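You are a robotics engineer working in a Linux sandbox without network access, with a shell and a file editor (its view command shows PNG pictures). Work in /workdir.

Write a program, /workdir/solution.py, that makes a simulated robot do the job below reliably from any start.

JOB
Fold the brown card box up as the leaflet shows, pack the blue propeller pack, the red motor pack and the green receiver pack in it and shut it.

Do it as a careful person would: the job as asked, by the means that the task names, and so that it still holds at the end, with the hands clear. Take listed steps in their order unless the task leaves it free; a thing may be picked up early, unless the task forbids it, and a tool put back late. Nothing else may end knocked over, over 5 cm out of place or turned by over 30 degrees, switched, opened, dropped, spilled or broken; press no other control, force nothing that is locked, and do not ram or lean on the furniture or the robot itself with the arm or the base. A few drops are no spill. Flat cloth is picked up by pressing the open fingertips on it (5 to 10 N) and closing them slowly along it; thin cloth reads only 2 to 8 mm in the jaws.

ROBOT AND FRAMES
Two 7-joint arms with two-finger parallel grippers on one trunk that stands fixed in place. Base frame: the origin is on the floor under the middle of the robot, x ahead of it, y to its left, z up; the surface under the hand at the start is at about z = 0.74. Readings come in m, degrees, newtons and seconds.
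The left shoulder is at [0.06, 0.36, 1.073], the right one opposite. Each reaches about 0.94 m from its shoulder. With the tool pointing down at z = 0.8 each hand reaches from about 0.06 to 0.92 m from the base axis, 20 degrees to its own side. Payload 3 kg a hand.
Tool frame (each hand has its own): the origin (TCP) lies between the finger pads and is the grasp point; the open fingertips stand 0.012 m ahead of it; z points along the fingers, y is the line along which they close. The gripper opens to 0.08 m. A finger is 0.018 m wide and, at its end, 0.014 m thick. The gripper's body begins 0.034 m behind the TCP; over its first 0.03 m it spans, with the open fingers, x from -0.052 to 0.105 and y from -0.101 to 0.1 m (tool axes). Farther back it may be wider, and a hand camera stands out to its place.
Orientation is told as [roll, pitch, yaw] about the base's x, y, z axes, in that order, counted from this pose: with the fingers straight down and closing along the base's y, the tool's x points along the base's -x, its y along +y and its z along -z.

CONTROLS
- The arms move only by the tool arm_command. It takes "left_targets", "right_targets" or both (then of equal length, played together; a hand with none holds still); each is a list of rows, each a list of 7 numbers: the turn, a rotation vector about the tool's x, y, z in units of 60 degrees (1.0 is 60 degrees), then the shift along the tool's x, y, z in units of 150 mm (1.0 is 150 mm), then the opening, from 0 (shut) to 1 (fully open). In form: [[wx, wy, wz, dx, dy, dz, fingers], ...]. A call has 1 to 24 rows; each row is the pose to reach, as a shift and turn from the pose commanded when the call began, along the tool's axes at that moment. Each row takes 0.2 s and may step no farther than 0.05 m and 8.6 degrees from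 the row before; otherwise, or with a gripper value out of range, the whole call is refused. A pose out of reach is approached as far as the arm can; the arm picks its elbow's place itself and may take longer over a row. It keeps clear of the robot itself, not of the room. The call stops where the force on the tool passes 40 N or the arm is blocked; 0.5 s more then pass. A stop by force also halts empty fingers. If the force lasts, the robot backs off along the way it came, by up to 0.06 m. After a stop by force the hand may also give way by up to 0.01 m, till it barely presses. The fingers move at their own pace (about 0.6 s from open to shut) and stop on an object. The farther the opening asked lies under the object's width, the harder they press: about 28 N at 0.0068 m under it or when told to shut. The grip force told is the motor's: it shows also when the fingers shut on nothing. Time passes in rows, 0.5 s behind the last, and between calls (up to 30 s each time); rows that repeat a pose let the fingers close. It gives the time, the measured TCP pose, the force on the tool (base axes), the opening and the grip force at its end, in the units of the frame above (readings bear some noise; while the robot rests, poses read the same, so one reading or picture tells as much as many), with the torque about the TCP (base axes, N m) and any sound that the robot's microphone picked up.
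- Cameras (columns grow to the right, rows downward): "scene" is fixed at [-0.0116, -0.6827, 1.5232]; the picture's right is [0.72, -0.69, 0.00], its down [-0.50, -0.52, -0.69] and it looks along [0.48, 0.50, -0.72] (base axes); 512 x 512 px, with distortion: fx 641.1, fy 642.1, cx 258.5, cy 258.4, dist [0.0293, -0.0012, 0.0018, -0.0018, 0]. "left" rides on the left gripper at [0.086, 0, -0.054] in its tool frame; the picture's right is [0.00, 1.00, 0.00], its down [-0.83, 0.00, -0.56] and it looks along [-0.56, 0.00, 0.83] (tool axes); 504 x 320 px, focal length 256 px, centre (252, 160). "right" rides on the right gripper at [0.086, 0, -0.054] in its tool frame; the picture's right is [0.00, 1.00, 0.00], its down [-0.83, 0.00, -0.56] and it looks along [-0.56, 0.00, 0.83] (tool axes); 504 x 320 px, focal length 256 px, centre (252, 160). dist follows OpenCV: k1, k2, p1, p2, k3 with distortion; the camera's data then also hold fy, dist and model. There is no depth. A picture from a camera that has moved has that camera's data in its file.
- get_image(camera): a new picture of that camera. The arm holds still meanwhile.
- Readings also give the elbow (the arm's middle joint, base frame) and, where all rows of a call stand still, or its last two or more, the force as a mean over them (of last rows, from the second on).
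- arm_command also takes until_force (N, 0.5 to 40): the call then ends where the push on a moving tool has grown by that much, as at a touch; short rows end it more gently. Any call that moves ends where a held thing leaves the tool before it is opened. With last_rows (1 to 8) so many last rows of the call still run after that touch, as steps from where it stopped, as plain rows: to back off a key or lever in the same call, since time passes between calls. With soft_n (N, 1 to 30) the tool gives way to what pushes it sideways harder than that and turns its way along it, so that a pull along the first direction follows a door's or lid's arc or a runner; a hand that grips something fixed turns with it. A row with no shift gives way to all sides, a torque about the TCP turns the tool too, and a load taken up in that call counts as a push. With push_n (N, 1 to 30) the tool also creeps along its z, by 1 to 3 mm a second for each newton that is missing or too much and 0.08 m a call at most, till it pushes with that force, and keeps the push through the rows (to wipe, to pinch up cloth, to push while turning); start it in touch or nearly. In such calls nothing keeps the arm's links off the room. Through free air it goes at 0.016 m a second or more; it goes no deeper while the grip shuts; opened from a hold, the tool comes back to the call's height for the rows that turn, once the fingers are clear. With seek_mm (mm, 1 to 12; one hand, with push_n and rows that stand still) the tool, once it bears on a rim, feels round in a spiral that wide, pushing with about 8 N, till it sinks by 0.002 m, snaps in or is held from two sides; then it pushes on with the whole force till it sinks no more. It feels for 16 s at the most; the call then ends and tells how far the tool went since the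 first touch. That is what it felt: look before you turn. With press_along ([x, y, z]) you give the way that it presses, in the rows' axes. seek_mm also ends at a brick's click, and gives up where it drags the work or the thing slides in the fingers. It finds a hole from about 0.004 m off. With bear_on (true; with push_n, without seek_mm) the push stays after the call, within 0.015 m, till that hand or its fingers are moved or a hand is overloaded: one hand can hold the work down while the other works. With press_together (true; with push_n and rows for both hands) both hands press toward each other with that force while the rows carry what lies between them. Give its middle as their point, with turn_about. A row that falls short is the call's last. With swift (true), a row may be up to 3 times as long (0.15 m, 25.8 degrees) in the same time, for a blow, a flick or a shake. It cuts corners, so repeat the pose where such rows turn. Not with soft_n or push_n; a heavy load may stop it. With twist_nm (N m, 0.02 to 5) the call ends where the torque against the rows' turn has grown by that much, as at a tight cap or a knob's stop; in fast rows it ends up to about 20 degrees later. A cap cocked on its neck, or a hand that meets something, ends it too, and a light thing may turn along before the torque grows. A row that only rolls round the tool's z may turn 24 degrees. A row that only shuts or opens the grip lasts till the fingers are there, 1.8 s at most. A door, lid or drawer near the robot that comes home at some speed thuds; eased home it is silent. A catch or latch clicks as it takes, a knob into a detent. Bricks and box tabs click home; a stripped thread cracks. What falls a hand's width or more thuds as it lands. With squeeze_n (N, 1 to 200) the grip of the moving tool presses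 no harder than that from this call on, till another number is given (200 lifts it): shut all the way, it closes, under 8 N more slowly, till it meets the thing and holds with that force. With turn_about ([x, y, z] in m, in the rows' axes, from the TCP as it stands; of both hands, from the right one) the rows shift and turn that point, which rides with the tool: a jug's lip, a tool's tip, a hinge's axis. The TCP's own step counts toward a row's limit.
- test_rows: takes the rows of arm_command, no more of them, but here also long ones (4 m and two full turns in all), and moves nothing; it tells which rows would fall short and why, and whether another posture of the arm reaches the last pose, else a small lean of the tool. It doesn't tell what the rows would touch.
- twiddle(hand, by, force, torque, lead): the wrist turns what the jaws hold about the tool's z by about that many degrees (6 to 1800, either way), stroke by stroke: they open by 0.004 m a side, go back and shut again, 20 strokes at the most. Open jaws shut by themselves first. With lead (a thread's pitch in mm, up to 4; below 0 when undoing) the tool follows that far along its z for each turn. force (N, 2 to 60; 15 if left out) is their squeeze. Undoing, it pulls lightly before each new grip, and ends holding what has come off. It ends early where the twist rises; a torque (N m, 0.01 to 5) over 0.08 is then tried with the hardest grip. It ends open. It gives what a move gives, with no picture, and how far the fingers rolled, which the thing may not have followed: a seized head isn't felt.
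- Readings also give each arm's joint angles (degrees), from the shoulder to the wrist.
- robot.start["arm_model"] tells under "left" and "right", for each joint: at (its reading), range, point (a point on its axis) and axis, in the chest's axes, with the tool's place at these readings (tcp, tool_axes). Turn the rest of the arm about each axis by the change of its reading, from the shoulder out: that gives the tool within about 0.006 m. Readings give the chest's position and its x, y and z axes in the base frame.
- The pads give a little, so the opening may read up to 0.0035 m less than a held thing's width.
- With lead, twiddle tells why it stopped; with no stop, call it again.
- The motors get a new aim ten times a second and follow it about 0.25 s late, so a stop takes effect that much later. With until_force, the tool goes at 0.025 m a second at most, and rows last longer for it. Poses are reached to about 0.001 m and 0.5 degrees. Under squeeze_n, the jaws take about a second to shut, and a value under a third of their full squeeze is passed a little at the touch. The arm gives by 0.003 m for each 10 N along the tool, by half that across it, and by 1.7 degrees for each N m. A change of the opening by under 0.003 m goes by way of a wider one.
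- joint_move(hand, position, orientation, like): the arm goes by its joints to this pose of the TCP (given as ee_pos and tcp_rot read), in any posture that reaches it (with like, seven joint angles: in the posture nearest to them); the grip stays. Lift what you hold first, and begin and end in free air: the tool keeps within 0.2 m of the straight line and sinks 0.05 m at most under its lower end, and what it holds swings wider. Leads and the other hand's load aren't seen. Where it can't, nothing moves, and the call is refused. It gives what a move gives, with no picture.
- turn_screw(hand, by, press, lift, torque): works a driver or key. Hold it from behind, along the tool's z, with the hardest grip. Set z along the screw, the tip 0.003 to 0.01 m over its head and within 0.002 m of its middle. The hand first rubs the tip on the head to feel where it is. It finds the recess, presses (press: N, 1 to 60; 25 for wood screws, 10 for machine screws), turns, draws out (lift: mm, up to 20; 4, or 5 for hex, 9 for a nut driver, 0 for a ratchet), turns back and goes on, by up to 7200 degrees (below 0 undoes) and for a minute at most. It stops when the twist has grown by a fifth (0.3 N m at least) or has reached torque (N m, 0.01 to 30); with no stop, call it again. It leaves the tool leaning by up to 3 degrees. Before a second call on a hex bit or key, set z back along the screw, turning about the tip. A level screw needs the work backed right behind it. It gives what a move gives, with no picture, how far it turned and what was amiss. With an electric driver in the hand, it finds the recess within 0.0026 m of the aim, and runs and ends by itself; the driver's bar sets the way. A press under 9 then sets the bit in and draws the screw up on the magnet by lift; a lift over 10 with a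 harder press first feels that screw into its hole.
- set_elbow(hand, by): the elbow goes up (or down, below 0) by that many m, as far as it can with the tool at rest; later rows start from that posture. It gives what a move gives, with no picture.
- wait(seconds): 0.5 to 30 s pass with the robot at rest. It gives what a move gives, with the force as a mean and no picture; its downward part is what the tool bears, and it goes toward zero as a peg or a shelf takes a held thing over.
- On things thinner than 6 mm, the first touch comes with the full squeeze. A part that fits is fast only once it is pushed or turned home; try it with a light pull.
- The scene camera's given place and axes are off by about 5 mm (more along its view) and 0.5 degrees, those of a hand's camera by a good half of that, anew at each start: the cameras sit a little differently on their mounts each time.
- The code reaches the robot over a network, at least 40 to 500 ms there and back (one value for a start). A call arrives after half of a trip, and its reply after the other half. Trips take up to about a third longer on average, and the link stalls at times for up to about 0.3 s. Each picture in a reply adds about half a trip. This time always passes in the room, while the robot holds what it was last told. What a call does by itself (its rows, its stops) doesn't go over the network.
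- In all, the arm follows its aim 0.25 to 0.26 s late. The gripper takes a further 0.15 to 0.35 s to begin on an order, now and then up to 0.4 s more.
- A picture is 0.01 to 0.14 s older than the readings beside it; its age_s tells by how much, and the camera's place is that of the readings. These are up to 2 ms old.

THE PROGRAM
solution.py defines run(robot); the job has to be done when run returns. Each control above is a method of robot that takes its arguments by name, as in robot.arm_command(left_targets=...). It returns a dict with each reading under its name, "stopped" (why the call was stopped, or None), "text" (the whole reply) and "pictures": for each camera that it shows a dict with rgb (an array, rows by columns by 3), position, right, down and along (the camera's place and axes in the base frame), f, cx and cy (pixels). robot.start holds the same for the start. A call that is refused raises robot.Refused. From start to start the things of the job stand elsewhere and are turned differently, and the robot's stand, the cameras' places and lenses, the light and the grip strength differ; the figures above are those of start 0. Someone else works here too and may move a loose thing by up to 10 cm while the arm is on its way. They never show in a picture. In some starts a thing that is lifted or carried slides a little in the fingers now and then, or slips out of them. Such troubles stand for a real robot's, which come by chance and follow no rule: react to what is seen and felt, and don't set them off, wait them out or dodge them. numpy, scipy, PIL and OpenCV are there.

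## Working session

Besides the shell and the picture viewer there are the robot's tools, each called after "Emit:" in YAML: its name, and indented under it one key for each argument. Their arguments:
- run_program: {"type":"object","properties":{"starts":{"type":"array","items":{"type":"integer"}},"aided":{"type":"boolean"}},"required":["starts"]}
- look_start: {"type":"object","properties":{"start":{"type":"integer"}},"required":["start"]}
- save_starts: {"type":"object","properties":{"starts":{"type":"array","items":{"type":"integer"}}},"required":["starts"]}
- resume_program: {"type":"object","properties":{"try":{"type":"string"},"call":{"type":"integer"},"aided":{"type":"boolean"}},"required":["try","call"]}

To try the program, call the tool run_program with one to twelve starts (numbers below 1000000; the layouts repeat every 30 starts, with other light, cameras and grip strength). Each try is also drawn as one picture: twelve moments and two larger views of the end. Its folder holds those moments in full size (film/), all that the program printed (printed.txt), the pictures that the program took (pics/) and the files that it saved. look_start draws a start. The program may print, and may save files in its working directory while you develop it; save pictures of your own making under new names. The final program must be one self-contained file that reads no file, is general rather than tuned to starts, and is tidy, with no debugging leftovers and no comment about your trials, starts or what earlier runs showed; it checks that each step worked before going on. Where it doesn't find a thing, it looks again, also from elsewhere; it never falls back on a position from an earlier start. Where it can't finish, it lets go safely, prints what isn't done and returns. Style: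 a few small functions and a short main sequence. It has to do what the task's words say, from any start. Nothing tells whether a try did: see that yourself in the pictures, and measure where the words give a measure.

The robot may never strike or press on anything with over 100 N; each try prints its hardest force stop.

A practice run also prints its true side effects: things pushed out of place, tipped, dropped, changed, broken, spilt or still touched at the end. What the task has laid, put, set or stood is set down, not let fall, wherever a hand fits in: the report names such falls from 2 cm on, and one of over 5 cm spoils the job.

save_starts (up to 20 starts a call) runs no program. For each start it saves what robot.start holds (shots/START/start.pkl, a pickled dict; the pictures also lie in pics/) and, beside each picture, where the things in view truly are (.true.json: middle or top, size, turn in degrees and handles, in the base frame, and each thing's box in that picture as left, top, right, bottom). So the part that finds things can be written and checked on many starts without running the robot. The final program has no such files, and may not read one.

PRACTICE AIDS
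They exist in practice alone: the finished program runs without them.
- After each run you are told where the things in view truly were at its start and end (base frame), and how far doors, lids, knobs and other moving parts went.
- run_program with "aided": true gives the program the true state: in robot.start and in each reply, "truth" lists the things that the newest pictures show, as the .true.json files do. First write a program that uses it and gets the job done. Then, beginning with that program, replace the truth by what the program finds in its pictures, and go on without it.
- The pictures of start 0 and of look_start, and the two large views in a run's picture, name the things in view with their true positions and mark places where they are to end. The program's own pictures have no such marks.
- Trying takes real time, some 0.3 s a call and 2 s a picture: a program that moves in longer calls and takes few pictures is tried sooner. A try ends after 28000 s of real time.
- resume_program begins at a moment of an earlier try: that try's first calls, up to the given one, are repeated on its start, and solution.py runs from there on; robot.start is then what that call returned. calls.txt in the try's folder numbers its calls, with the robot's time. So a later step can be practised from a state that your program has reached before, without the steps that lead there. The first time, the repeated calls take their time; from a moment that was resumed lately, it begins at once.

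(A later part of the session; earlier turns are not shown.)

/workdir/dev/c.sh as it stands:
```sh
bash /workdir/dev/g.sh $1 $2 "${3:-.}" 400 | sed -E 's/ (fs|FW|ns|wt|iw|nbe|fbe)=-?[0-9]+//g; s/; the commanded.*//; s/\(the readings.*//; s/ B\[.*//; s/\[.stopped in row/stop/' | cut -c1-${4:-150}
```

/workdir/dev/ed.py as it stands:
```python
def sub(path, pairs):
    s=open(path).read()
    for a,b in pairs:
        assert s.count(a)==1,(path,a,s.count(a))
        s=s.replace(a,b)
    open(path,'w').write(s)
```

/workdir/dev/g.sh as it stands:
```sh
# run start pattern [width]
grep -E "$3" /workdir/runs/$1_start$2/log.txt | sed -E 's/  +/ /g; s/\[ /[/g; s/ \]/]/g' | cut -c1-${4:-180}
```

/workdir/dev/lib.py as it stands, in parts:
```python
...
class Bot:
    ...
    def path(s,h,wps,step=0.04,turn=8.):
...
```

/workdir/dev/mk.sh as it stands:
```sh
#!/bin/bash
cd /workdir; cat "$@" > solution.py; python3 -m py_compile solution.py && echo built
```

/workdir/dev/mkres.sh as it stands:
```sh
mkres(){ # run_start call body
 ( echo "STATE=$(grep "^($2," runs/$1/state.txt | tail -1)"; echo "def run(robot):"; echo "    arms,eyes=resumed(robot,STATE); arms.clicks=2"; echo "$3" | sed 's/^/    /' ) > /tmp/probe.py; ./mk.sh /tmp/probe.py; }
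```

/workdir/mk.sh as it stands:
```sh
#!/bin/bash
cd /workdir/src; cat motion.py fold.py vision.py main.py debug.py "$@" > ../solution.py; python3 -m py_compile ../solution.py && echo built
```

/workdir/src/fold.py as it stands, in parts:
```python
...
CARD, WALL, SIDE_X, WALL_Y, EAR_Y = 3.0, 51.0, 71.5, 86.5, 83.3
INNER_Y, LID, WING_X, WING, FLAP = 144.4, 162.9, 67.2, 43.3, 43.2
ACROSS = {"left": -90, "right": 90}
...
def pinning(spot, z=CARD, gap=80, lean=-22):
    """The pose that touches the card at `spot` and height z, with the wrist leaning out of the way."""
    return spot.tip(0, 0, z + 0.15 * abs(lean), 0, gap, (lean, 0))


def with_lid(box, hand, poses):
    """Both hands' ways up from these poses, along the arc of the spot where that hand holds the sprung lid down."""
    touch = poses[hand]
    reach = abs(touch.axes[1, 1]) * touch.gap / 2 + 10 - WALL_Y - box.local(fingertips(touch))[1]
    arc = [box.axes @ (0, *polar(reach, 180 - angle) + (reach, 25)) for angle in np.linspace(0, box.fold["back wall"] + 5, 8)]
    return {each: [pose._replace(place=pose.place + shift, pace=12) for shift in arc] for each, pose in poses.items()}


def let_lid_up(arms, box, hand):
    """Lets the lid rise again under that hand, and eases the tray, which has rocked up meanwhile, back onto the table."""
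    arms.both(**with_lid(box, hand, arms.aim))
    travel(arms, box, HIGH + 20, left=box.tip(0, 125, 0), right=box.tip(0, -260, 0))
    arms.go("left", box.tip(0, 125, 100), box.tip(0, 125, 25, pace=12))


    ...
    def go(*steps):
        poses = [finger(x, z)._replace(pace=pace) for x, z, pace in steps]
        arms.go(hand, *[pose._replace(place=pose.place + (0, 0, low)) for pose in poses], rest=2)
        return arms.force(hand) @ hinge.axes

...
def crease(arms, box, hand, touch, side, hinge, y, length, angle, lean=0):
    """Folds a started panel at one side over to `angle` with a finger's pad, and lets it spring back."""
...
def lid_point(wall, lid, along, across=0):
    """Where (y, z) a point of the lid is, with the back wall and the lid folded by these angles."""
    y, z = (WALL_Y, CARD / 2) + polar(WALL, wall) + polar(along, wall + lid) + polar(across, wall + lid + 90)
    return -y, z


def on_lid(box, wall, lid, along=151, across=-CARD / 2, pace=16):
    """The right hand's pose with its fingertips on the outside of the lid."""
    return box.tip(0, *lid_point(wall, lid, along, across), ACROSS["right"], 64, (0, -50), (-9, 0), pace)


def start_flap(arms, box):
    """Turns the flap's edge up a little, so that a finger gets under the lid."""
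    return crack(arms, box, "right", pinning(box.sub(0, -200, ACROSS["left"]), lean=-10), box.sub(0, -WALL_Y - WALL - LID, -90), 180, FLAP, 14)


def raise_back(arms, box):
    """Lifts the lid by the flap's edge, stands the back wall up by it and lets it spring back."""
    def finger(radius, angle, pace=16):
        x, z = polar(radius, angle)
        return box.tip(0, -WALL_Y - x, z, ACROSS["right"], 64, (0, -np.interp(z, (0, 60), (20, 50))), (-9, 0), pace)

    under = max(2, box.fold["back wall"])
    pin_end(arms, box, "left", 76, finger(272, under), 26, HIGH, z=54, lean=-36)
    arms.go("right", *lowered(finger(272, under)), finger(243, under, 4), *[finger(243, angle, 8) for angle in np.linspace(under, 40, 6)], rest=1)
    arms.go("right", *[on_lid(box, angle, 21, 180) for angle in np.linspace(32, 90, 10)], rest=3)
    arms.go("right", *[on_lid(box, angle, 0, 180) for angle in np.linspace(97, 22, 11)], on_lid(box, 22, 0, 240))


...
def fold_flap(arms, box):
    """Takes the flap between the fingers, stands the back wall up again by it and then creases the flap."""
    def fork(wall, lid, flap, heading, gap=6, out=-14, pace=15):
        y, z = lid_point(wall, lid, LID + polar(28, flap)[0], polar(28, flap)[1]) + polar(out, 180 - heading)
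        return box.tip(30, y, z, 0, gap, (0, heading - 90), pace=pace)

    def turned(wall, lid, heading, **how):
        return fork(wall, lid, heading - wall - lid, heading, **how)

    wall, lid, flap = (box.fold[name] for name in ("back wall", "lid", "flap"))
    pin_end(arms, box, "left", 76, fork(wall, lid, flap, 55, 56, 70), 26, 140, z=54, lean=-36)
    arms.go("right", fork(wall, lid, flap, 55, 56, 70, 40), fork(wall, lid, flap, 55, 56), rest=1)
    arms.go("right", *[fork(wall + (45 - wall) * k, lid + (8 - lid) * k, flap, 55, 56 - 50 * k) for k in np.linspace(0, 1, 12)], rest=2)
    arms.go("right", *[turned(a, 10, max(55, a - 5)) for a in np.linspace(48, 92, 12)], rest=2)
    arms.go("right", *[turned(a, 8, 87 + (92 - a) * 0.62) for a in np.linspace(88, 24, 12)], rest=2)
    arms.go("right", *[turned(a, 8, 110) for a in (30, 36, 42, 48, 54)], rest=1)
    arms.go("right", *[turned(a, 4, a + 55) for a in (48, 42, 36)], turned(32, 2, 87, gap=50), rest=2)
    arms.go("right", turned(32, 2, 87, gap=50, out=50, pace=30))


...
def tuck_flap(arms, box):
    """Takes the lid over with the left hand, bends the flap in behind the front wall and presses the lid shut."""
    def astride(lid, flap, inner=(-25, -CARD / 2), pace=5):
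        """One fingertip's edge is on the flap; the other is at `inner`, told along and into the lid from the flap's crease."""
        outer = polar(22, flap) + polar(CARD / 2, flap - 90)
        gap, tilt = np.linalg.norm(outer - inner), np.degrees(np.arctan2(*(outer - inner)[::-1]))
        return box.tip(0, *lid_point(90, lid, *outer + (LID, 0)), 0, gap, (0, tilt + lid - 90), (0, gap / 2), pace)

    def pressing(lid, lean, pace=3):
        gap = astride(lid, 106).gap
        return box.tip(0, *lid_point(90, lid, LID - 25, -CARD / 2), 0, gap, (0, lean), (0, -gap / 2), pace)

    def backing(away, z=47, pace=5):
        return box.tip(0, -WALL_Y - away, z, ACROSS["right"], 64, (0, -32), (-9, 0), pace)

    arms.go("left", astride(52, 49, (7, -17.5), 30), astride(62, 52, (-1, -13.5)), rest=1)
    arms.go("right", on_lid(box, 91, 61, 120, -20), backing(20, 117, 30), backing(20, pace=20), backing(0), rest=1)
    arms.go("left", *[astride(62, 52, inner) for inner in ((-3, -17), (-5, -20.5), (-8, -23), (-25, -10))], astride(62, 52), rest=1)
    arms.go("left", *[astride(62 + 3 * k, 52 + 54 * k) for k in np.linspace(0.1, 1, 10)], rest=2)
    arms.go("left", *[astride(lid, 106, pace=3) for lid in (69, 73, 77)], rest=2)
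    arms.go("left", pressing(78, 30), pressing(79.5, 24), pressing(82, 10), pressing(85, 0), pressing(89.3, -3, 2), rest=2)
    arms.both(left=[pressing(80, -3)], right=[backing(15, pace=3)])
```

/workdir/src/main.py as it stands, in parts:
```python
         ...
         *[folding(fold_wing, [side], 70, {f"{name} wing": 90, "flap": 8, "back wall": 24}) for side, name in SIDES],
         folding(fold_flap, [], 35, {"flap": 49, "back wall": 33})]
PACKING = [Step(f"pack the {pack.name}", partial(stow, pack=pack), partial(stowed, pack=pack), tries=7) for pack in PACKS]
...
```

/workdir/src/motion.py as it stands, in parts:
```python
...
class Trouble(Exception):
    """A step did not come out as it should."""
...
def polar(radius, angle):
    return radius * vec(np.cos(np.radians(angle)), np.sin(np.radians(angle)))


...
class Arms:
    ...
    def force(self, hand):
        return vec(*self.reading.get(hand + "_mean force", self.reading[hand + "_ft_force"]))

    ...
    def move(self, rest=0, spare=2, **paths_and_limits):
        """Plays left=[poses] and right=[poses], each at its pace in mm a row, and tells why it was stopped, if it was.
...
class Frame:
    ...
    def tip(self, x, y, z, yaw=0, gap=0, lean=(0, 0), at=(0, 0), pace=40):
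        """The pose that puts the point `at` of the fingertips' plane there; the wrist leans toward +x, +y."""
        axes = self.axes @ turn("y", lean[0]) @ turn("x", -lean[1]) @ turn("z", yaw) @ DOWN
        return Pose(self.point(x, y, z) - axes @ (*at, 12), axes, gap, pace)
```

```bash
cd /workdir; cat > /tmp/e.py <<'E'
import sys; sys.path.insert(0,'dev')
from ed import sub
sub('src/fold.py',[('''    def astride(lid, flap, inner=(-25, -CARD / 2), pace=5):
        """One fingertip's edge is on the flap; the other is at `inner`, told along and into the lid from the flap's crease."""
        outer = polar(22, flap) + polar(CARD / 2, flap - 90)
        gap, tilt = np.linalg.norm(outer - inner), np.degrees(np.arctan2(*(outer - inner)[::-1]))
        return box.tip(0, *lid_point(90, lid, *outer + (LID, 0)), 0, gap, (0, tilt + lid - 90), (0, gap / 2), pace)
''','''    def astride(lid, flap, inner=(-25, -CARD / 2), pace=5, radius=22, past=0):
        """One fingertip is at `inner`, told along and into the lid from the flap's crease; the other reaches `past` the flap's point at `radius`."""
        span = polar(radius, flap) + polar(CARD / 2, flap - 90) - inner
        gap = np.linalg.norm(span)
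        tilt = np.degrees(np.arctan2(*span[::-1]) + past / gap)
        return box.tip(0, *lid_point(90, lid, LID + inner[0], inner[1]), 0, gap, (0, tilt + lid - 90), (0, -gap / 2), pace)
'''),
('''    arms.go("left", *[astride(62 + 3 * k, 52 + 54 * k) for k in np.linspace(0.1, 1, 10)], rest=2)
    arms.go("left", *[astride(lid, 106, pace=3) for lid in (69, 73, 77)], rest=2)
''','''    arms.go("left", *[astride(65, 30, radius=radius) for radius in np.linspace(22, 52, 5)], astride(65, 50, radius=52, past=6), rest=1)
    arms.go("left", *[astride(65, flap, radius=FLAP, past=6) for flap in np.linspace(52, 94, 7)], rest=1)
    arms.go("left", *[astride(lid, flap, radius=radius, pace=3) for lid, flap, radius in ((67, 98, 40), (70, 103, 34), (73, 106, 28), (77, 106, 22))], rest=2)
''')])
E
python3 /tmp/e.py; . dev/mkres.sh; mkres 129_start273 387 "work(arms,eyes,[SHUTTING[0]._replace(tries=1)])"
```

```text
built
```

Emit:
resume_program:
  try: "129_start273"
  call: 387
  aided: true

```text
start 273: the program crashed; ended at 923 s after 22 calls; force stops 0; side effects: none; picture: runs/131_start273/film.png
truly, at the start (base frame, m): brown card box middle [0.489, -0.171, 0.741], turned 156.0 degrees; blue propeller pack middle [0.393, 0.143, 0.749], turned -132.0 degrees; brown card box inside top [0.489, -0.173, 0.743], turned 156.0 degrees; red motor pack middle [0.453, 0.06, 0.75], turned -4.0 degrees; green receiver pack middle [0.548, 0.127, 0.748], turned 104.0 degrees; brown card box back wall middle [0.445, -0.274, 0.741], turned to -0.0 degrees (shut 90.0, open 0.0); brown card box left side middle [0.579, -0.21, 0.741], turned to -0.0 degrees (shut 90.0, open 0.0); brown card box left back ear middle [0.534, -0.312, 0.741], turned to 0.0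 degrees (shut 90.0, open 0.0); brown card box right side middle [0.4, -0.132, 0.741], turned to -0.0 degrees (shut 90.0, open 0.0); brown card box right back ear middle [0.356, -0.235, 0.741], turned to 0.0 degrees (shut 90.0, open 0.0); brown card box front wall middle [0.534, -0.068, 0.741], turned to -0.0 degrees (shut 90.0, open 0.0); brown card box left front ear middle [0.623, -0.107, 0.741], turned to -0.0 degrees (shut 90.0, open 0.0); box leaflet middle [0.749, -0.163, 0.873], turned -90.0 degrees; brown card box lid middle [0.402, -0.372, 0.741], turned to -0.0 degrees (shut 90.0, open 0.0); brown card box wall top middle [0.546, -0.042, 0.741], turned to -0.0 degrees (shut 90.0, open 0.0); brown card box left lid wing middle [0.48, -0.41, 0.741], turned to 0.0 degrees (shut 90.0, open 0.0)
truly, at the end (base frame, m): brown card box middle [0.475, -0.009, 0.741], turned 177.0 degrees; blue propeller pack middle [0.474, -0.046, 0.752], turned 176.0 degrees; brown card box inside top [0.475, -0.011, 0.743], turned 177.0 degrees; red motor pack middle [0.51, 0.019, 0.753], turned 176.0 degrees; green receiver pack middle [0.451, 0.023, 0.751], turned 176.0 degrees; brown card box lid flap middle [0.469, -0.113, 0.961], turned to -28.6 degrees (shut 90.0, open 0.0); brown card box lid middle [0.469, -0.117, 0.86], turned to 50.0 degrees (shut 90.0, open 0.0); brown card box left lid wing middle [0.538, -0.101, 0.861], turned to 88.6 degrees (shut 90.0, open 0.0); brown card box wall top middle [0.48, 0.074, 0.793], turned to 83.8 degrees (shut 90.0, open 0.0); brown card box right lid wing middle [0.403, -0.093, 0.861], turned to 88.5 degrees (shut 90.0, open 0.0); brown card box inner wall middle [0.48, 0.07, 0.768], turned to 95.3 degrees (shut 90.0, open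 0.0); brown card box front wall middle [0.48, 0.078, 0.767], turned to 89.5 degrees (shut 90.0, open 0.0); brown card box back wall middle [0.469, -0.113, 0.761], turned to 48.4 degrees (shut 90.0, open 0.0); brown card box left back ear middle [0.514, -0.095, 0.767], turned to 88.4 degrees (shut 90.0, open 0.0); brown card box left side middle [0.547, -0.013, 0.767], turned to 89.2 degrees (shut 90.0, open 0.0); brown card box right side middle [0.404, -0.005, 0.767], turned to 89.2 degrees (shut 90.0, open 0.0)
truly, parts that move: brown card box back wall turns from 90 (shut) to 0 (open) degrees: -0 at the start, -0 to 90.5 on the way, 48.4 at the end; brown card box left side turns from 90 (shut) to 0 (open) degrees: -0 at the start, -0 to 89.2 on the way, 89.2 at the end; brown card box left back ear turns from 90 (shut) to 0 (open) degrees: 0 at the start, 0 to 90 on the way, 88.4 at the end; brown card box right side turns from 90 (shut) to 0 (open) degrees: -0 at the start, -0 to 89.2 on the way, 89.2 at the end; brown card box right back ear turns from 90 (shut) to 0 (open) degrees: 0 at the start, 0 to 90 on the way, 89.4 at the end; brown card box front wall turns from 90 (shut) to 0 (open) degrees: -0 at the start, -0 to 89.5 on the way, 89.5 at the end; brown card box left front ear turns from 90 (shut) to 0 (open) degrees: -0 at the start, -0 to 90 on the way, 89.6 at the end; brown card box lid turns from 90 (shut) to 0 (open) degrees: -0 at the start, -0 to 91.2 on the way, 50 at the end
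Traceback (most recent call last):
  File "solution.py", line 1364, in run
    work(arms,eyes,[SHUTTING[0]._replace(tries=1)])
    ~~~~^^^^^^^^^^^^^^^^^^^^^^^^^^^^^^^^^^^^^^^^^^^
  File "solution.py", line 1241, in work
    raise Trouble(f"could not {step.name}")
<run_path>.Trouble: could not shut the lid
```

```bash
cd /workdir; ls runs | tail -1; bash dev/c.sh 131 273 . 170 | sed -E 's/ (fw|nw)=[0-9]+//g' | tail -14
```

```text
131_start273
[8] swing_lid:532 R[-1.3 40.1 116.3] g64.0/0 F[-1 -1 1] b[0 3 0]-0 f=44 l=64 
SEE[9] box True 0.84 [474.3 -13.1 -3.1] err [-0.3 1. -0.] bw91 l64/64
[10] tuck_flap:551 L[0.1 63.5 131.] g33.7/0 F[0 0 0] b[1 -1 0]0 f=44 l=64 
[11] tuck_flap:552 R[-0.1 -94.9 43.] g64.0/0 F[0 -2 0] b[1 1 0]0 f=56 l=62 bw=90 
[12] tuck_flap:553 L[-0. 56.3 120.4] g44.1/1 F[0 1 1] b[1 1 0]0 f=53 l=62 bw=90 
[13] tuck_flap:554 L[0.1 72.1 103.8] g72.1/0 F[0 0 1] b[1 3 0]0 f=44 l=64 bw=90 
[14] tuck_flap:555 L[0.8 57.1 95.9] g51.6/6 F[0 3 2] rF[0 -4 0] b[1 4 0]0 f=75 l=69 bw=86 
[15] tuck_flap:556 L[1.9 64.2 81.3] g56.0/42 F[-2 11 11] rF[1 -10 -1] b[2 3 4]0 t3 f=58 l=78 bw=86 
[16] tuck_flap:557 L[0. 66.5 67.8] g31.4/2 F[0 2 2] rF[0 -3 0] b[2 1 0]0 f=-60 l=86 bw=88 stop 7 (left hand): the held thing left the tool
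[17] tuck_flap:557 lF[1 2 1] rF[0 -3 0] b[2 1 0]0 f=-60 l=86 bw=89 
[18] tuck_flap:557 L[-0.2 67.6 56.5] g31.1/1 F[0 5 2] R[-0.4 -95.6 42.7] g64.0/0 F[0 -5 1] b[1 1 0]0 f=-77 l=91 bw=88 
[19] tuck_flap:558 L[-0. 64.6 78.5] g31.5/1 F[0 0 1] R[0.1 -109. 42.3] g64.0/0 F[0 0 -1] b[1 -3 0]0 f=-53 l=84 bw=87 
[20] travel:215 L[7.6 100.8 215.5] g79.6/0 F[0 0 1] R[23.5 -189.3 215.4] g80.0/0 F[1 0 0] b[0 4 0]0 f=-29 l=50 bw=48 
SEE[22] box True 0.96 [475.5 -8. -3.5] err [0.3 1.2 -0.2] bw47/48 l51/50 f87/-29
```

```bash
cd /workdir; for s in 273 272 277; do bash dev/c.sh 129 $s "fold_flap" 170 | sed -E 's/ (fw|nw)=[0-9]+//g' | sed -n 2,7p; echo; done; grep -n "fold_flap" runs/129_start273/log.txt | sed -n 4p | cut -c1-400
```

```text
[309] fold_flap:511 lF[-4 0 26] R[30.1 -226.2 180.8] g6.1/0 F[0 0 0] b[-1 -2 0]-0 l=11 f=10 
[310] fold_flap:512 lF[-2 0 26] R[30.4 -52.3 227.1] g6.6/3 F[1 0 0] b[0 -2 2]-0 t1 l=18 f=-3 
[311] fold_flap:513 R[30.9 -90.4 229.4] g6.1/1 F[0 0 -1] b[-8 61 0]3 l=15 f=9 stop 6 (right hand): the held thing left the tool
[312] fold_flap:513 b[-7 65 2]3 t1 f=10 
[313] fold_flap:513 L[0.1 75.2 51.3] g80.0/0 F[0 -1 4] R[29.7 -262.5 120.2] g7.5/6 F[-1 1 1] b[0 8 0]-0 l=8 f=85 
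[314] fold_flap:513 L[0.1 75.3 51.3] g80.0/0 F[0 -2 3] R[29.7 -262.5 120.1] g7.5/6 F[0 1 0] b[0 8 0]-0 l=8 f=85 

[284] fold_flap:511 lF[-4 0 25] R[27.9 -226.2 180.5] g5.5/1 F[1 0 0] b[0 -2 1]-0 f=9 l=11 
[285] fold_flap:512 lF[0 1 25] R[30.6 -51.9 225.7] g6.5/3 F[1 0 0] b[0 -2 2]1 t1 f=-5 l=19 
[286] fold_flap:513 R[30.6 -67.9 227.1] g5.6/0 F[0 0 -1] b[-5 78 1]3 bw=62 f=7 stop 3 (right hand): the held thing left the tool
[287] fold_flap:513 b[-5 100 4]3 t2 bw=55 f=11 l=14 
[288] fold_flap:513 L[-1.9 76.6 50.] g80.1/0 F[1 -2 1] R[31.6 -252. 139.] g5.9/3 F[-1 1 0] b[4 8 4]-0 t2 f=82 l=10 
[289] fold_flap:513 L[-1.9 76.5 49.9] g80.1/0 F[0 -1 1] R[28.5 -261.8 119.9] g6.3/4 F[0 1 0] b[3 9 3]-0 t2 f=89 l=8 

[331] fold_flap:511 lF[-2 0 27] R[29.8 -225.8 180.1] g5.6/0 F[0 0 0] b[-1 -1 -1]-0 l=13 f=9 
[332] fold_flap:512 lF[-1 1 26] R[30.3 -51.3 226.3] g6.2/3 F[-1 -1 0] b[0 -1 1]-0 t1 l=21 f=-6 
[333] fold_flap:513 R[30.2 -59.2 227.4] g5.6/0 F[0 0 0] b[-6 101 1]3 t1 bw=57 l=16 f=8 stop 3 (right hand): the held thing left the tool
[334] fold_flap:513 b[-6 100 1]3 t1 bw=57 l=16 f=8 
[335] fold_flap:513 L[-0.3 76.2 51.] g80.2/0 F[0 1 0] R[29.7 -244.2 145.5] g6.7/5 F[1 1 0] b[2 10 0]-0 l=13 f=73 
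[336] fold_flap:513 L[-0.3 76. 51.3] g80.2/0 F[0 -1 1] R[29.7 -261.6 118.6] g7.0/6 F[0 1 0] b[2 7 0]-0 l=10 f=86 

287:[311] fold_flap:513 R[ 30.9 -90.4 229.4] g6.1/1 F[ 0  0 -1] b[-8 61  0]3 fs=89 ns=89 FW=90 l=15 wt=84 fw=90 iw=95 f=9 ['stopped in row 6 (right hand): the held thing left the tool; the commanded pose is now the measured one']
```

```bash
cd /workdir; echo "held-left stops by place:"; grep -h "held thing left" runs/125_*/log.txt | awk '{print $2}' | sort | uniq -c; echo; grep -h "held thing left" runs/129_*/log.txt | awk '{print $2}' | sort | uniq -c;  for s in 282 286 290; do bash dev/c.sh 125 $s "raise_back" 170 | sed -E 's/ (fw|nw)=[0-9]+//g' | sed -n 2,6p; echo; done
```

```text
held-left stops by place:
      1 press:412
      3 roll_front:403
      1 tuck_flap:527

      4 fold_flap:513
      4 fold_flap:514
      3 roll_front:424
      3 set_down:1043
      1 tuck_flap:555
[311] raise_back:478 lF[-2 0 28] R[29.7 -228.8 179.] g7.0/1 F[0 -1 0] b[0 0 2]-0 t1 l=9 
[312] raise_back:478 lF[-2 1 29] R[29.8 -228.8 179.] g7.0/0 F[0 0 -1] b[0 0 2]-0 t1 l=9 
[313] raise_back:479 lF[-2 1 28] R[30.2 -51.8 227.1] g6.2/1 F[-1 0 0] b[0 0 2]-0 t2 l=10 f=-3 
[314] raise_back:480 lF[-1 -1 28] R[29.4 -262.7 120.] g6.4/2 F[1 -3 3] b[1 0 0]-0 l=3 f=95 
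[315] raise_back:480 lF[-1 0 28] R[29.1 -263.1 119.2] g6.2/1 F[2 -2 2] b[1 0 0]-0 l=3 f=95 

[324] raise_back:478 lF[-1 1 24] R[30. -230.9 178.8] g5.6/0 F[1 0 -1] b[-1 -1 2]-0 t1 l=9 
[325] raise_back:478 lF[-2 1 25] R[29.9 -231. 178.8] g5.6/0 F[0 0 -1] b[-1 -1 2]-0 t1 l=9 
[326] raise_back:479 lF[-1 2 25] R[30.3 -51.9 226.2] g6.1/2 F[-1 -1 0] b[0 -1 2]-0 t1 l=9 f=-4 
[327] raise_back:480 lF[-1 -1 25] R[30. -264.1 119.9] g5.7/2 F[0 -4 2] b[0 -1 0]-0 l=3 f=94 
[328] raise_back:480 lF[-1 0 24] R[30. -264. 120.] g5.6/2 F[0 -3 2] b[0 -1 0]-0 l=3 f=94 

[269] raise_back:478 lF[-1 0 24] R[29.4 -230.8 179.4] g5.9/0 F[0 -1 0] b[0 0 0]-0 l=9 f=1 
[270] raise_back:478 lF[-1 -1 24] R[29.5 -230.8 179.3] g5.9/0 F[0 0 0] b[0 0 0]-0 l=9 f=1 
[271] raise_back:479 lF[-1 0 23] R[28.5 -52.6 225.2] g6.2/2 F[-1 0 1] b[0 0 0]-0 l=10 f=-3 
[272] raise_back:480 lF[-1 -1 23] R[31.5 -264.4 122.] g6.1/2 F[-1 -3 2] b[0 0 0]-0 l=2 f=90 
[273] raise_back:480 lF[-1 0 24] R[31.7 -262.9 122.1] g6.1/2 F[0 -2 2] b[0 0 0]-0 l=2 f=92 
```

```bash
cd /workdir; grep -H "blocked" runs/*/log.txt | grep -v While | sed -E 's/ (fs|FW|ns|wt|iw|nbe|fbe)=-?[0-9]+//g; s/; the commanded.*//; s/  +/ /g; s/runs.//; s/.log.txt//' | cut -c1-210 | tail -12; for s in 270 272 274 279; do bash dev/c.sh 129 $s . 150 | awk '/slide/{f=1} f' | grep -B4 -m1 "crack:" | cut -c1-110; echo; done
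```

```text
089_start10:[158] raise_front:313 L[ 0.1 67.9 80.8] g0.0/28 F[0 2 1] b[ 0 -1 0]0 lbe=91 ls=63 lfe=105 rbe=91 fw=93 rs=63 rfe=105 ['stops so far: 3, the hardest at 40 N', 'stopped in row 14 (left hand): the arm 
102_start15:[319] travel:194 L[226.5 5.8 175.3] g65.9/0 F[ 0 0 -1] R[ 40.8 -348.9 213.8] g80.1/0 F[1 0 1] b[ 1 -2 -1]-0 fw=89 nw=88 f=49 ['the left wrist leant on something, up to 59 N', 'stopped in row 7 (left
102_start15:[320] travel:194 L[221.9 9.8 176.5] g79.8/0 F[0 1 0] R[ 41.2 -348.4 219.3] g80.1/0 F[ 0 -1 0] b[ 1 -2 -1]-0 fw=89 nw=88 f=49 ['the left wrist leant on something, up to 42 N', 'hardest press of base,
102_start15:[321] travel:194 L[215.4 13.6 178.7] g79.8/0 F[1 0 0] R[ 40.9 -349.2 222.5] g80.1/0 F[-2 0 0] b[ 1 -2 -1]-0 fw=89 nw=88 f=49 ['the left wrist leant on something, up to 46 N', 'hardest press of base,
102_start15:[322] travel:194 L[211. 16.5 179.7] g79.8/0 F[ 0 -1 0] R[ 40.6 -348.5 228.4] g80.1/0 F[-1 2 0] b[ 1 -2 -1]-0 fw=89 nw=88 f=49 ['the left wrist leant on something, up to 42 N', 'hardest press of base
129_start275:[177] lift_edge:306 lF[0 1 2] R[ 0.6 -353.9 0.8] g0.0/20 F[0 1 1] b[ 0 -1 0]0 ['stopped in row 3 (left hand): the arm was blocked (hand on something outside)
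129_start277:[206] lift_edge:306 R[ 0.6 -353.3 0.7] g0.0/34 F[1 0 0] b[-1 -1 0]-0 ['stopped in row 2 (left hand): the arm was blocked (hand on something outside)
[225] lift_edge:306 lF[0 4 28] R[-0.2 -354.5 0.9] g0.0/20 F[1 -6 1] b[0 -2 0]0 
[226] lift_edge:306 lF[0 4 28] R[-0.2 -354.5 0.5] g0.0/19 F[-1 -9 1] b[0 -2 0]0 
[227] lift_edge:306 lF[0 4 28] R[-0.3 -354.4 0.5] g0.0/20 F[-1 -15 2] b[0 -2 0]0 
[228] lift_edge:308 lF[0 5 27] R[-0.3 -337.9 31.4] g0.0/19 F[1 -3 0] b[0 -2 0]0 f=53 
[229] crack:318 lF[-1 4 28] R[0.7 -360.7 9.4] g0.0/20 F[0 0 0] b[0 -2 0]0 f=25 

[175] lift_edge:306 lF[-1 8 30] R[-0.5 -353.6 0.7] g0.1/24 F[1 -9 2] b[0 -1 0]0 
[176] lift_edge:306 lF[0 8 31] R[-0.5 -353.6 0.7] g0.1/23 F[0 -11 2] b[0 -1 0]0 
[177] lift_edge:306 lF[-1 8 31] R[-0.4 -353.5 0.6] g0.1/24 F[0 -17 3] b[0 -1 0]0 
[178] lift_edge:308 lF[-1 8 31] R[0.1 -337.8 32.7] g0.1/24 F[-2 -7 4] b[0 -1 0]0 f=51 
[179] crack:318 lF[-1 8 31] R[-1.1 -360.7 9.4] g0.1/24 F[1 0 0] b[0 -1 0]0 f=17 

[202] lift_edge:306 lF[-2 6 29] R[-0.7 -354. 0.6] g0.0/30 F[-1 -8 0] b[0 -1 1]-0 
[203] lift_edge:306 lF[-2 7 29] R[-0.7 -354. 0.6] g0.0/31 F[-2 -11 0] b[0 -1 1]-0 
[204] lift_edge:306 lF[-2 7 29] R[-0.7 -353.9 0.8] g0.0/30 F[0 -15 0] b[0 -1 1]-0 
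[205] lift_edge:308 lF[-2 7 29] R[0.3 -336.9 33.6] g0.0/30 F[-1 -6 3] b[0 -1 1]-0 f=53 
[206] crack:318 lF[-1 7 29] R[0. -360.4 9.1] g0.0/30 F[0 0 0] b[0 -1 1]-0 f=18 

[181] lift_edge:306 lF[1 4 28] R[-0.4 -354. 0.6] g0.0/35 F[-2 -7 3] b[0 -2 0]-0 
[182] lift_edge:306 lF[1 5 29] R[-0.4 -353.9 0.7] g0.0/35 F[-1 -13 1] b[0 -2 0]-0 
[183] lift_edge:306 lF[0 4 29] R[-0.3 -353.8 0.7] g0.0/35 F[0 -16 0] b[0 -2 0]-0 
[184] lift_edge:308 lF[1 5 29] R[0.1 -335.5 31.7] g0.0/35 F[0 -2 -1] b[0 -1 0]-0 f=55 
[185] crack:318 lF[1 4 29] R[0. -361.3 8.8] g0.0/35 F[0 0 0] b[0 -1 0]-0 f=26 
```

```bash
cd /workdir; cp old/src_129/fold.py src/fold.py; cat > /tmp/e.py <<'E'
import sys; sys.path.insert(0,'dev')
from ed import sub
sub('src/fold.py',[
('''np.linspace(0, box.fold["back wall"] + 5, 8)]''','''np.linspace(0, sprung + 6, 8)]'''),
('''    touch = poses[hand]
''','''    touch, sprung = poses[hand], box.fold["back wall"] + box.fold["lid"]
'''),
('''left=box.tip(0, 125, 0), right=box.tip(0, -260, 0))
    arms.go("left", box.tip(0, 125, 100), box.tip(0, 125, 25, pace=12))''','''left=box.tip(0, 135, 0), right=box.tip(0, -260, 0))
    arms.go("left", box.tip(0, 135, 100))
    arms.move(left=[box.tip(0, 135, 25, pace=5)], until_force=12)'''),
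('''pinning(box.sub(0, -200, ACROSS["left"]), lean=-10), box.sub(0, -WALL_Y - WALL - LID, -90)''','''pinning(box.sub(12, -215, ACROSS["left"]), lean=-10), box.sub(30, -WALL_Y - WALL - LID, -90)'''),
('''    arms.go("right", *[on_lid(box, angle, 21, 180) for angle in np.linspace(32, 90, 10)], rest=3)
    arms.go("right", *[on_lid(box, angle, 0, 180) for angle in np.linspace(97, 22, 11)], on_lid(box, 22, 0, 240))
''','''    way = [on_lid(box, angle, 14, np.interp(angle, (36, 62), (180, 50))) for angle in np.linspace(32, 90, 12)]
    arms.go("right", *way, rest=3)
    arms.go("right", *way[::-1], on_lid(box, 22, 0, 180), on_lid(box, 22, 0, 240))
'''),
('''"""Lifts the lid by the flap's edge, stands the back wall up by it and lets it spring back."""''','''"""Lifts the lid by the flap's edge, stands the back wall up with a push low on the lid and lets it spring back."""'''),
('''"""Takes the flap between the fingers, stands the back wall up again by it and then creases the flap."""''','''"""Takes the flap between the fingers and creases it, bearing the lid down meanwhile and lifting it again."""'''),
('''    arms.go("right", *[turned(a, 10, max(55, a - 5)) for a in np.linspace(48, 92, 12)], rest=2)
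    arms.go("right", *[turned(a, 8, 87 + (92 - a) * 0.62) for a in np.linspace(88, 24, 12)], rest=2)
    arms.go("right", *[turned(a, 8, 110) for a in (30, 36, 42, 48, 54)], rest=1)
    arms.go("right", *[turned(a, 4, a + 55) for a in (48, 42, 36)], turned(32, 2, 87, gap=50), rest=2)
''','''    arms.go("right", *[turned(45 - 34 * k, 8 - 5 * k, 55 + 74 * k, gap=4) for k in np.linspace(0.1, 1, 12)], rest=3)
    arms.go("right", *[turned(a, 8, 110, gap=9) for a in range(18, 55, 6)], rest=1)
    arms.go("right", *[turned(a, 4, a + 60, gap=9) for a in (48, 42, 36)], turned(32, 2, 87, gap=50), rest=2)
'''),
('''    arms.go("left", *[astride(lid, 106, pace=3) for lid in (69, 73, 77)], rest=2)
''','''    arms.go("left", *[astride(lid, 106, pace=3) for lid in (69, 73, 77)], rest=2)
    if arms.force("left")[2] > 8:
        raise Trouble("the flap came down on the front wall")
'''),
])
sub('src/main.py',[('{"flap": 49, "back wall": 33}','{"flap": 56, "back wall": 30}')])
E
python3 /tmp/e.py; for s in 281 273 280 276; do awk '/SEE/{s=$1} /slide:/{f=1} f&&/lift_edge/{print FILENAME,s; exit}' runs/129_start$s/log.txt; done; grep -n "SEE\|raise_back:483" runs/129_start281/log.txt | cut -c1-50 | sed -n 14,24p
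```

```text
runs/129_start273/log.txt SEE[186]
runs/129_start280/log.txt SEE[194]
137:SEE[152] box True 0.94 [460.9 -23.8  -1.8] err
157:SEE[173] box True 0.92 [460.5 -23.6  -1.8] err
164:SEE[181] box True 0.95 [465.5 -22.8   0.1] err
168:[185] raise_back:483 lF[-1  0 27] R[  -0.4 -32
169:[186] raise_back:483 lF[-2  2 25] R[  -0.1 -27
174:SEE[192] box True 0.92 [466.1 -22.4   0.1] err
178:[196] raise_back:483 lF[-1  0 26] R[   0.3 -31
179:[197] raise_back:483 lF[-1  0 26] R[   0.4 -27
184:SEE[203] box True 0.93 [465.8 -21.6   0.2] err
188:[207] raise_back:483 lF[-4  0 27] R[   0.6 -32
189:[208] raise_back:483 lF[-2  0 26] R[   0.6 -27
```

```bash
cd /workdir; sed -n 130,165p runs/129_start281/log.txt | grep -v lift_edge | sed -E 's/ (fs|FW|ns|wt|iw|nbe|fbe)=-?[0-9]+//g; s/  +/ /g' | cut -c1-130; . dev/mkres.sh; mkres 129_start281 152 "work(arms,eyes,COVER); work(arms,eyes,PACKING); work(arms,eyes,SHUTTING)"
```

```text
[144] roll_front:424 L[ 0.2 84.2 18.4] g9.5/16 F[ 0 3 -1] R[ 0.4 -83.8 47.9] g29.1/0 F[ 0 -1 7] b[1 2 4]-0 t3 bw=3 
[145] roll_front:426 R[ -0.5 -83.2 69.9] g27.4/0 F[-1 0 0] b[1 0 7]-0 t1 
[146] press:433 L[-0.1 83.5 18.3] g9.4/3 F[ 0 0 -1] b[1 0 6]-0 t1 
[147] press:433 L[ 0.8 83.3 10. ] g9.4/3 F[1 0 2] b[ 2 0 -1]-0 
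[148] press:433 L[ 1.1 83.2 8.5] g9.8/3 F[-3 4 19] b[ 2 0 -1]-0 ['heard: click, click']
[149] press:433 L[ 0.5 83.5 8.7] g27.9/0 F[0 0 3] b[1 0 0]-0 
[150] travel:215 L[ 23.7 100.1 169.3] g79.9/0 F[1 0 0] R[ 33.4 -188.6 169.5] g79.7/0 F[ 0 -1 0] b[1 0 0]-0 
SEE[152] box True 0.94 [460.9 -23.8 -1.8] err [-0.3 0.7 0.1] FW89/90 wt85/82 iw95/98 fs89/89 ns90 B[-40 269] R[ 51 310] G[138 262]
[153] travel:215 L[ -0.4 -159.3 89.4] g79.9/0 F[0 0 0] R[ 0.1 -358.7 91. ] g0.0/18 F[ 0 0 -1] b[0 0 0]-0 
[154] travel:215 L[ 0.2 -199.9 89.2] g79.9/0 F[0 0 1] R[ 0.1 -358.8 91. ] g0.0/17 F[ 0 -1 2] b[0 0 0]-0 
[155] pin:248 L[ 1.7 -198.8 4.4] g79.9/0 F[-5 6 17] b[ 1 -1 0]-0 
[156] pin:252 L[ 1.7 -198.8 4.4] g79.9/0 F[-2 4 22] b[ 1 -1 0]-0 
[157] pin:252 L[ 1.7 -198.8 4.2] g79.9/0 F[-4 10 30] b[ 1 -1 0]-0 
[158] pin:252 L[ 1.7 -198.8 4.3] g79.9/0 F[ 0 5 28] b[ 1 -1 0]-0 
[169] crack:318 lF[ 0 6 29] R[ -0.6 -359.4 10.4] g0.0/17 F[0 0 1] b[1 0 0]-0 f=26 
[170] travel:215 L[ 16.1 102.9 155.3] g79.9/0 F[1 0 0] R[ 26.5 -215.4 157.1] g80.0/0 F[ 0 -1 0] b[0 0 0]-0 f=26 
[171] travel:215 L[ 23.5 100.8 170.1] g79.9/0 F[0 0 0] R[ 32. -189.1 170. ] g80.0/0 F[0 0 0] b[0 0 0]-0 
SEE[173] box True 0.92 [460.5 -23.6 -1.8] err [-0.4 -0. 0.2] f22 B[-39 268] R[ 52 310] G[139 262]
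[174] travel:215 L[ 0.6 84. 90.9] g36.0/0 F[0 0 0] b[1 0 0]-0 
[175] slide:452 L[ 1.4 83.4 30.3] g36.0/0 F[0 0 0] b[1 0 0]-0 
[176] grip:142 L[ 1.4 83.3 30.4] g9.6/14 F[0 0 0] b[1 0 0]-0 
[177] slide:455 L[ 2.9 83.8 30.4] g9.6/14 F[0 0 0] b[5 1 0]2 
[178] grip:142 L[ 2.9 83.8 30.4] g36.3/0 F[0 0 0] b[5 1 0]2 
[179] travel:215 L[ 24. 100.9 171.5] g79.6/0 F[0 0 0] R[ 32.4 -188.9 171.1] g80.0/0 F[0 0 1] b[5 1 0]2 
SEE[181] box True 0.95 [465.5 -22.8 0.1] err [-0.4 0.5 0.1] B[-35 269] R[ 58 307] G[143 256]
[182] travel:215 L[ 1.3 76.3 170.2] g79.6/0 F[0 1 1] R[ -0.4 -365.6 170.1] g64.2/0 F[0 1 0] b[1 0 0]-0 f=26 
built
```

Emit:
resume_program:
  try: "129_start281"
  call: 152
  aided: true

```text
start 281: the program crashed; ended at 640 s after 131 calls; force stops 6, the hardest at 54 N; side effects: none; picture: runs/132_start281/film.png
truly, at the start (base frame, m): brown card box middle [0.471, -0.012, 0.741], turned 173.0 degrees; blue propeller pack middle [0.431, 0.246, 0.749], turned 149.0 degrees; brown card box inside top [0.471, -0.013, 0.743], turned 173.0 degrees; red motor pack middle [0.523, 0.285, 0.75], turned -91.0 degrees; green receiver pack middle [0.609, 0.233, 0.748], turned -31.0 degrees; box leaflet middle [0.749, -0.07, 0.873], turned -90.0 degrees; brown card box left back ear middle [0.554, -0.134, 0.741], turned to 0.0 degrees (shut 90.0, open 0.0); brown card box left side middle [0.567, -0.023, 0.741], turned to -0.0 degrees (shut 90.0, open 0.0); brown card box left lid wing middle [0.53, -0.243, 0.741], turned to 0.0 degrees (shut 90.0, open 0.0); brown card box back wall middle [0.457, -0.123, 0.741], turned to -0.0 degrees (shut 90.0, open 0.0); brown card box lid middle [0.444, -0.229, 0.741], turned to 0.0 degrees (shut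 90.0, open 0.0); brown card box left front ear middle [0.581, 0.088, 0.741], turned to -0.0 degrees (shut 90.0, open 0.0); brown card box front wall middle [0.484, 0.1, 0.741], turned to -0.0 degrees (shut 90.0, open 0.0); brown card box right back ear middle [0.361, -0.111, 0.741], turned to 0.0 degrees (shut 90.0, open 0.0); brown card box inner wall middle [0.491, 0.157, 0.741], turned to 0.0 degrees (shut 90.0, open 0.0); brown card box right side middle [0.374, 0.0, 0.741], turned to -0.0 degrees (shut 90.0, open 0.0)
truly, at the end (base frame, m): brown card box middle [0.47, 0.303, 0.741], turned -180.0 degrees; blue propeller pack middle [0.705, 0.284, 0.749], turned -179.0 degrees; brown card box inside top [0.47, 0.301, 0.743], turned -180.0 degrees; red motor pack middle [0.704, 0.213, 0.75], turned -90.0 degrees; green receiver pack middle [0.615, 0.235, 0.748], turned -37.0 degrees; brown card box lid flap middle [0.47, 0.017, 0.852], turned to 24.1 degrees (shut 90.0, open 0.0); brown card box wall top middle [0.47, 0.386, 0.793], turned to 90.6 degrees (shut 90.0, open 0.0); brown card box lid middle [0.47, 0.097, 0.79], turned to 28.1 degrees (shut 90.0, open 0.0); brown card box left lid wing middle [0.557, 0.094, 0.792], turned to 0.3 degrees (shut 90.0, open 0.0); brown card box left side middle [0.542, 0.303, 0.767], turned to 89.3 degrees (shut 90.0, open 0.0); brown card box inner wall middle [0.47, 0.383, 0.767], turned to 88.6 degrees (shut 90.0, open 0.0); brown card box front wall middle [0.47, 0.39, 0.767], turned to 89.4 degrees (shut 90.0, open 0.0); brown card box left back ear middle [0.513, 0.218, 0.767], turned to 87.1 degrees (shut 90.0, open 0.0); brown card box right lid wing middle [0.383, 0.094, 0.792], turned to 0.3 degrees (shut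 90.0, open 0.0); brown card box right side middle [0.398, 0.303, 0.767], turned to 89.4 degrees (shut 90.0, open 0.0); brown card box right back ear middle [0.427, 0.218, 0.767], turned to 87.6 degrees (shut 90.0, open 0.0)
truly, parts that move: brown card box left back ear turns from 90 (shut) to 0 (open) degrees: 0 at the start, 0 to 166 on the way, 87.1 at the end; brown card box left side turns from 90 (shut) to 0 (open) degrees: -0 at the start, -0 to 125.5 on the way, 89.3 at the end; brown card box left lid wing turns from 90 (shut) to 0 (open) degrees: 0 at the start, 0 to 0.3 on the way, 0.3 at the end; brown card box back wall turns from 90 (shut) to 0 (open) degrees: -0 at the start, -0.6 to 4.8 on the way, 4.7 at the end; brown card box lid turns from 90 (shut) to 0 (open) degrees: 0 at the start, -0.3 to 60.3 on the way, 28.1 at the end; brown card box left front ear turns from 90 (shut) to 0 (open) degrees: -0 at the start, -0.2 to 166.5 on the way, 89.6 at the end; brown card box front wall turns from 90 (shut) to 0 (open) degrees: -0 at the start, -0.4 to 90.5 on the way, 89.4 at the end; brown card box right back ear turns from 90 (shut) to 0 (open) degrees: 0 at the start, 0 to 166.9 on the way, 87.6 at the end
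Traceback (most recent call last):
  File "solution.py", line 1365, in run
    work(arms,eyes,COVER); work(arms,eyes,PACKING); work(arms,eyes,SHUTTING)
    ~~~~^^^^^^^^^^^^^^^^^
  File "solution.py", line 1242, in work
    raise Trouble(f"could not {step.name}")
<run_path>.Trouble: could not fold the back wall to 30 degrees
```

```bash
cd /workdir; ls runs | tail -1; bash dev/c.sh 132 281 "raise_back\|fold_flap\|SEE.*box\|While\|tuck\|crease\|crack\|stop" 150 | sed -E 's/ (fw|nw)=(8[89]|90)//g' | head -62
```

```text
132_start281
```

```bash
cd /workdir; bash dev/c.sh 132 281 "raise_back|SEE.*box|While|crack|stop" 170 | head -16
```

```text
[7] lift_edge:302 R[28.6 -358. 5.4] g0.0/17 F[0 -1 -1] b[0 -1 0]-0 ['the left wrist leant on something, up to 11 N', 'stopped in row 6 (left hand): the force on the tool 
[9] lift_edge:302 L[14.6 -213.2 4.7] g80.0/0 F[0 0 -1] R[28.7 -357.6 5.5] g0.0/17 F[0 0 0] b[1 0 0]-0 ['the left wrist leant on something, up to 9 N', 'stopped in row 3 (
While trying to turn up the flap's edge: a move was stopped: stopped in row 3 (left hand): the arm was blocked (hand on the other arm)
SEE[16] box True 0.94 [461.2 -24.1 -1.9] err [-0.7 0.5 0.1] f0
[34] crack:319 lF[-1 8 26] R[28.7 -360.1 10.2] g0.0/17 F[0 -1 1] b[0 0 0]-0 f=22 
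SEE[38] box True 0.92 [460.2 -23.7 -1.7] err [-0.1 -0. 0.1]
[42] raise_back:484 lF[-2 0 24] R[-0. -326.6 56.7] g63.6/0 F[-1 -1 1] b[1 0 1]-0 l=6 f=29 
[43] raise_back:484 lF[-2 1 25] R[0.2 -277.1 148.3] g64.0/0 F[1 0 0] b[1 0 3]-0 t2 l=14 f=29 
[44] raise_back:486 R[0.8 -189.8 148.7] g64.0/0 F[-1 1 0] b[4 65 1]-0 l=40 f=24 stop 9 (right hand): the force on the tool passed its limit at 54 N 
[45] raise_back:486 b[4 66 0]-0 l=40 f=24 
While trying to fold the back wall to 30 degrees: a move was stopped: stopped in row 9 (right hand): the force on the tool passed its limit at 54 N 
SEE[50] box True 0.97 [465.3 49. -1.8] err [-0.4 0.6 0.2] wt85/92 iw95/87 bw4 l25/25
[54] raise_back:484 lF[-2 -2 26] R[-0.4 -324.3 62.1] g63.8/0 F[0 0 -1] b[1 -1 0]-0 l=25 f=24 
[55] raise_back:484 lF[-1 0 26] R[-0.7 -278.2 149.6] g63.8/0 F[1 -1 0] b[1 -1 0]-0 l=36 f=24 
[56] raise_back:486 R[2.2 -187.8 149.3] g63.8/0 F[2 0 -1] b[4 46 3]-0 t3 l=43 f=24 stop 10 (right hand): the force on the tool passed its limit at 48 N 
[57] raise_back:486 b[4 74 -1]-0 l=39 f=24 
```

```bash
cd /workdir; cat > /tmp/e.py <<'E'
import sys; sys.path.insert(0,'dev')
from ed import sub
sub('src/fold.py',[
('box.sub(12, -215, ACROSS["left"])','box.sub(0, -205, ACROSS["left"])'),
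('''    return box.tip(0, *lid_point(wall, lid, along, across), ACROSS["right"], 64, (0, -50), (-9, 0), pace)''',
 '''    y, z = lid_point(wall, lid, along, across)
    return box.tip(0, y, z, ACROSS["right"], 64, (0, -lean), (-9, 0), pace)'''),
('''across=-CARD / 2, pace=16):''','''across=-CARD / 2, pace=16, lean=50):'''),
('''    y, z = lid_point(wall, lid, along, across)
    return box.tip(0, y, z, ACROSS["right"], 64, (0, -lean), (-9, 0), pace)''','''    return box.tip(0, *lid_point(wall, lid, along, across), ACROSS["right"], 64, (0, -lean), (-9, 0), pace)'''),
('-np.interp(z, (0, 60), (20, 50))','-np.interp(z, (0, 60, 140), (20, 50, 70))'),
('''    way = [on_lid(box, angle, 14, np.interp(angle, (36, 62), (180, 50))) for angle in np.linspace(32, 90, 12)]
''','''    way = [on_lid(box, angle, 12, np.interp(angle, (32, 38, 48, 58), (180, 100, 60, 30)), lean=np.clip(108 - angle, 50, 72))
           for angle in np.linspace(32, 91, 11)]
'''),
])
E
python3 /tmp/e.py; . dev/mkres.sh; mkres 129_start281 152 "work(arms,eyes,[s._replace(tries=2) for s in COVER]); work(arms,eyes,PACKING); work(arms,eyes,SHUTTING)"
```

```text
built
```

Emit:
resume_program:
  try: "129_start281"
  call: 152
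  aided: true

```text
start 281: the program crashed; ended at 479 s after 54 calls; force stops 1, the hardest at 40 N; side effects: none; picture: runs/133_start281/film.png
truly, at the start (base frame, m): brown card box middle [0.471, -0.012, 0.741], turned 173.0 degrees; blue propeller pack middle [0.431, 0.246, 0.749], turned 149.0 degrees; brown card box inside top [0.471, -0.013, 0.743], turned 173.0 degrees; red motor pack middle [0.523, 0.285, 0.75], turned -91.0 degrees; green receiver pack middle [0.609, 0.233, 0.748], turned -31.0 degrees; box leaflet middle [0.749, -0.07, 0.873], turned -90.0 degrees; brown card box left back ear middle [0.554, -0.134, 0.741], turned to 0.0 degrees (shut 90.0, open 0.0); brown card box left side middle [0.567, -0.023, 0.741], turned to -0.0 degrees (shut 90.0, open 0.0); brown card box left lid wing middle [0.53, -0.243, 0.741], turned to 0.0 degrees (shut 90.0, open 0.0); brown card box back wall middle [0.457, -0.123, 0.741], turned to -0.0 degrees (shut 90.0, open 0.0); brown card box lid middle [0.444, -0.229, 0.741], turned to 0.0 degrees (shut 90.0, open 0.0); brown card box left front ear middle [0.581, 0.088, 0.741], turned to -0.0 degrees (shut 90.0, open 0.0); brown card box front wall middle [0.484, 0.1, 0.741], turned to -0.0 degrees (shut 90.0, open 0.0); brown card box right back ear middle [0.361, -0.111, 0.741], turned to 0.0 degrees (shut 90.0, open 0.0); brown card box inner wall middle [0.491, 0.157, 0.741], turned to 0.0 degrees (shut 90.0, open 0.0); brown card box right side middle [0.374, 0.0, 0.741], turned to -0.0 degrees (shut 90.0, open 0.0)
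truly, at the end (base frame, m): brown card box middle [0.476, 0.17, 0.741], turned 178.0 degrees; blue propeller pack middle [0.431, 0.277, 0.749], turned 178.0 degrees; brown card box inside top [0.476, 0.168, 0.743], turned 178.0 degrees; red motor pack middle [0.523, 0.285, 0.75], turned -91.0 degrees; green receiver pack middle [0.609, 0.233, 0.748], turned -31.0 degrees; brown card box lid flap middle [0.468, -0.127, 0.811], turned to 65.5 degrees (shut 90.0, open 0.0); brown card box wall top middle [0.479, 0.253, 0.792], turned to 93.3 degrees (shut 90.0, open 0.0); brown card box left side middle [0.548, 0.168, 0.767], turned to 89.6 degrees (shut 90.0, open 0.0); brown card box lid middle [0.47, -0.046, 0.767], turned to 12.9 degrees (shut 90.0, open 0.0); brown card box inner wall middle [0.479, 0.25, 0.767], turned to 85.9 degrees (shut 90.0, open 0.0); brown card box front wall middle [0.479, 0.257, 0.767], turned to 89.5 degrees (shut 90.0, open 0.0); brown card box right side middle [0.405, 0.172, 0.767], turned to 89.6 degrees (shut 90.0, open 0.0); brown card box left lid wing middle [0.557, -0.052, 0.768], turned to 0.3 degrees (shut 90.0, open 0.0); brown card box left back ear middle [0.517, 0.084, 0.767], turned to 87.6 degrees (shut 90.0, open 0.0); brown card box right back ear middle [0.431, 0.087, 0.767], turned to 88.0 degrees (shut 90.0, open 0.0); brown card box right lid wing middle [0.383, -0.047, 0.768], turned to 0.3 degrees (shut 90.0, open 0.0)
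truly, parts that move: brown card box left back ear turns from 90 (shut) to 0 (open) degrees: 0 at the start, 0 to 88 on the way, 87.6 at the end; brown card box left side turns from 90 (shut) to 0 (open) degrees: -0 at the start, -0 to 89.7 on the way, 89.6 at the end; brown card box left lid wing turns from 90 (shut) to 0 (open) degrees: 0 at the start, 0 to 0.3 on the way, 0.3 at the end; brown card box back wall turns from 90 (shut) to 0 (open) degrees: -0 at the start, -0.1 to 3.3 on the way, 3.3 at the end; brown card box lid turns from 90 (shut) to 0 (open) degrees: 0 at the start, 0 to 18.2 on the way, 12.9 at the end; brown card box left front ear turns from 90 (shut) to 0 (open) degrees: -0 at the start, -0 to -0 on the way, -0 at the end; brown card box front wall turns from 90 (shut) to 0 (open) degrees: -0 at the start, -0 to 90.5 on the way, 89.5 at the end; brown card box right back ear turns from 90 (shut) to 0 (open) degrees: 0 at the start, 0 to 88.4 on the way, 88 at the end
Traceback (most recent call last):
  File "solution.py", line 1366, in run
    work(arms,eyes,[s._replace(tries=2) for s in COVER]); work(arms,eyes,PACKING); work(arms,eyes,SHUTTING)
    ~~~~^^^^^^^^^^^^^^^^^^^^^^^^^^^^^^^^^^^^^^^^^^^^^^^^
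  File "solution.py", line 1243, in work
    raise Trouble(f"could not {step.name}")
<run_path>.Trouble: could not fold the back wall to 30 degrees
```

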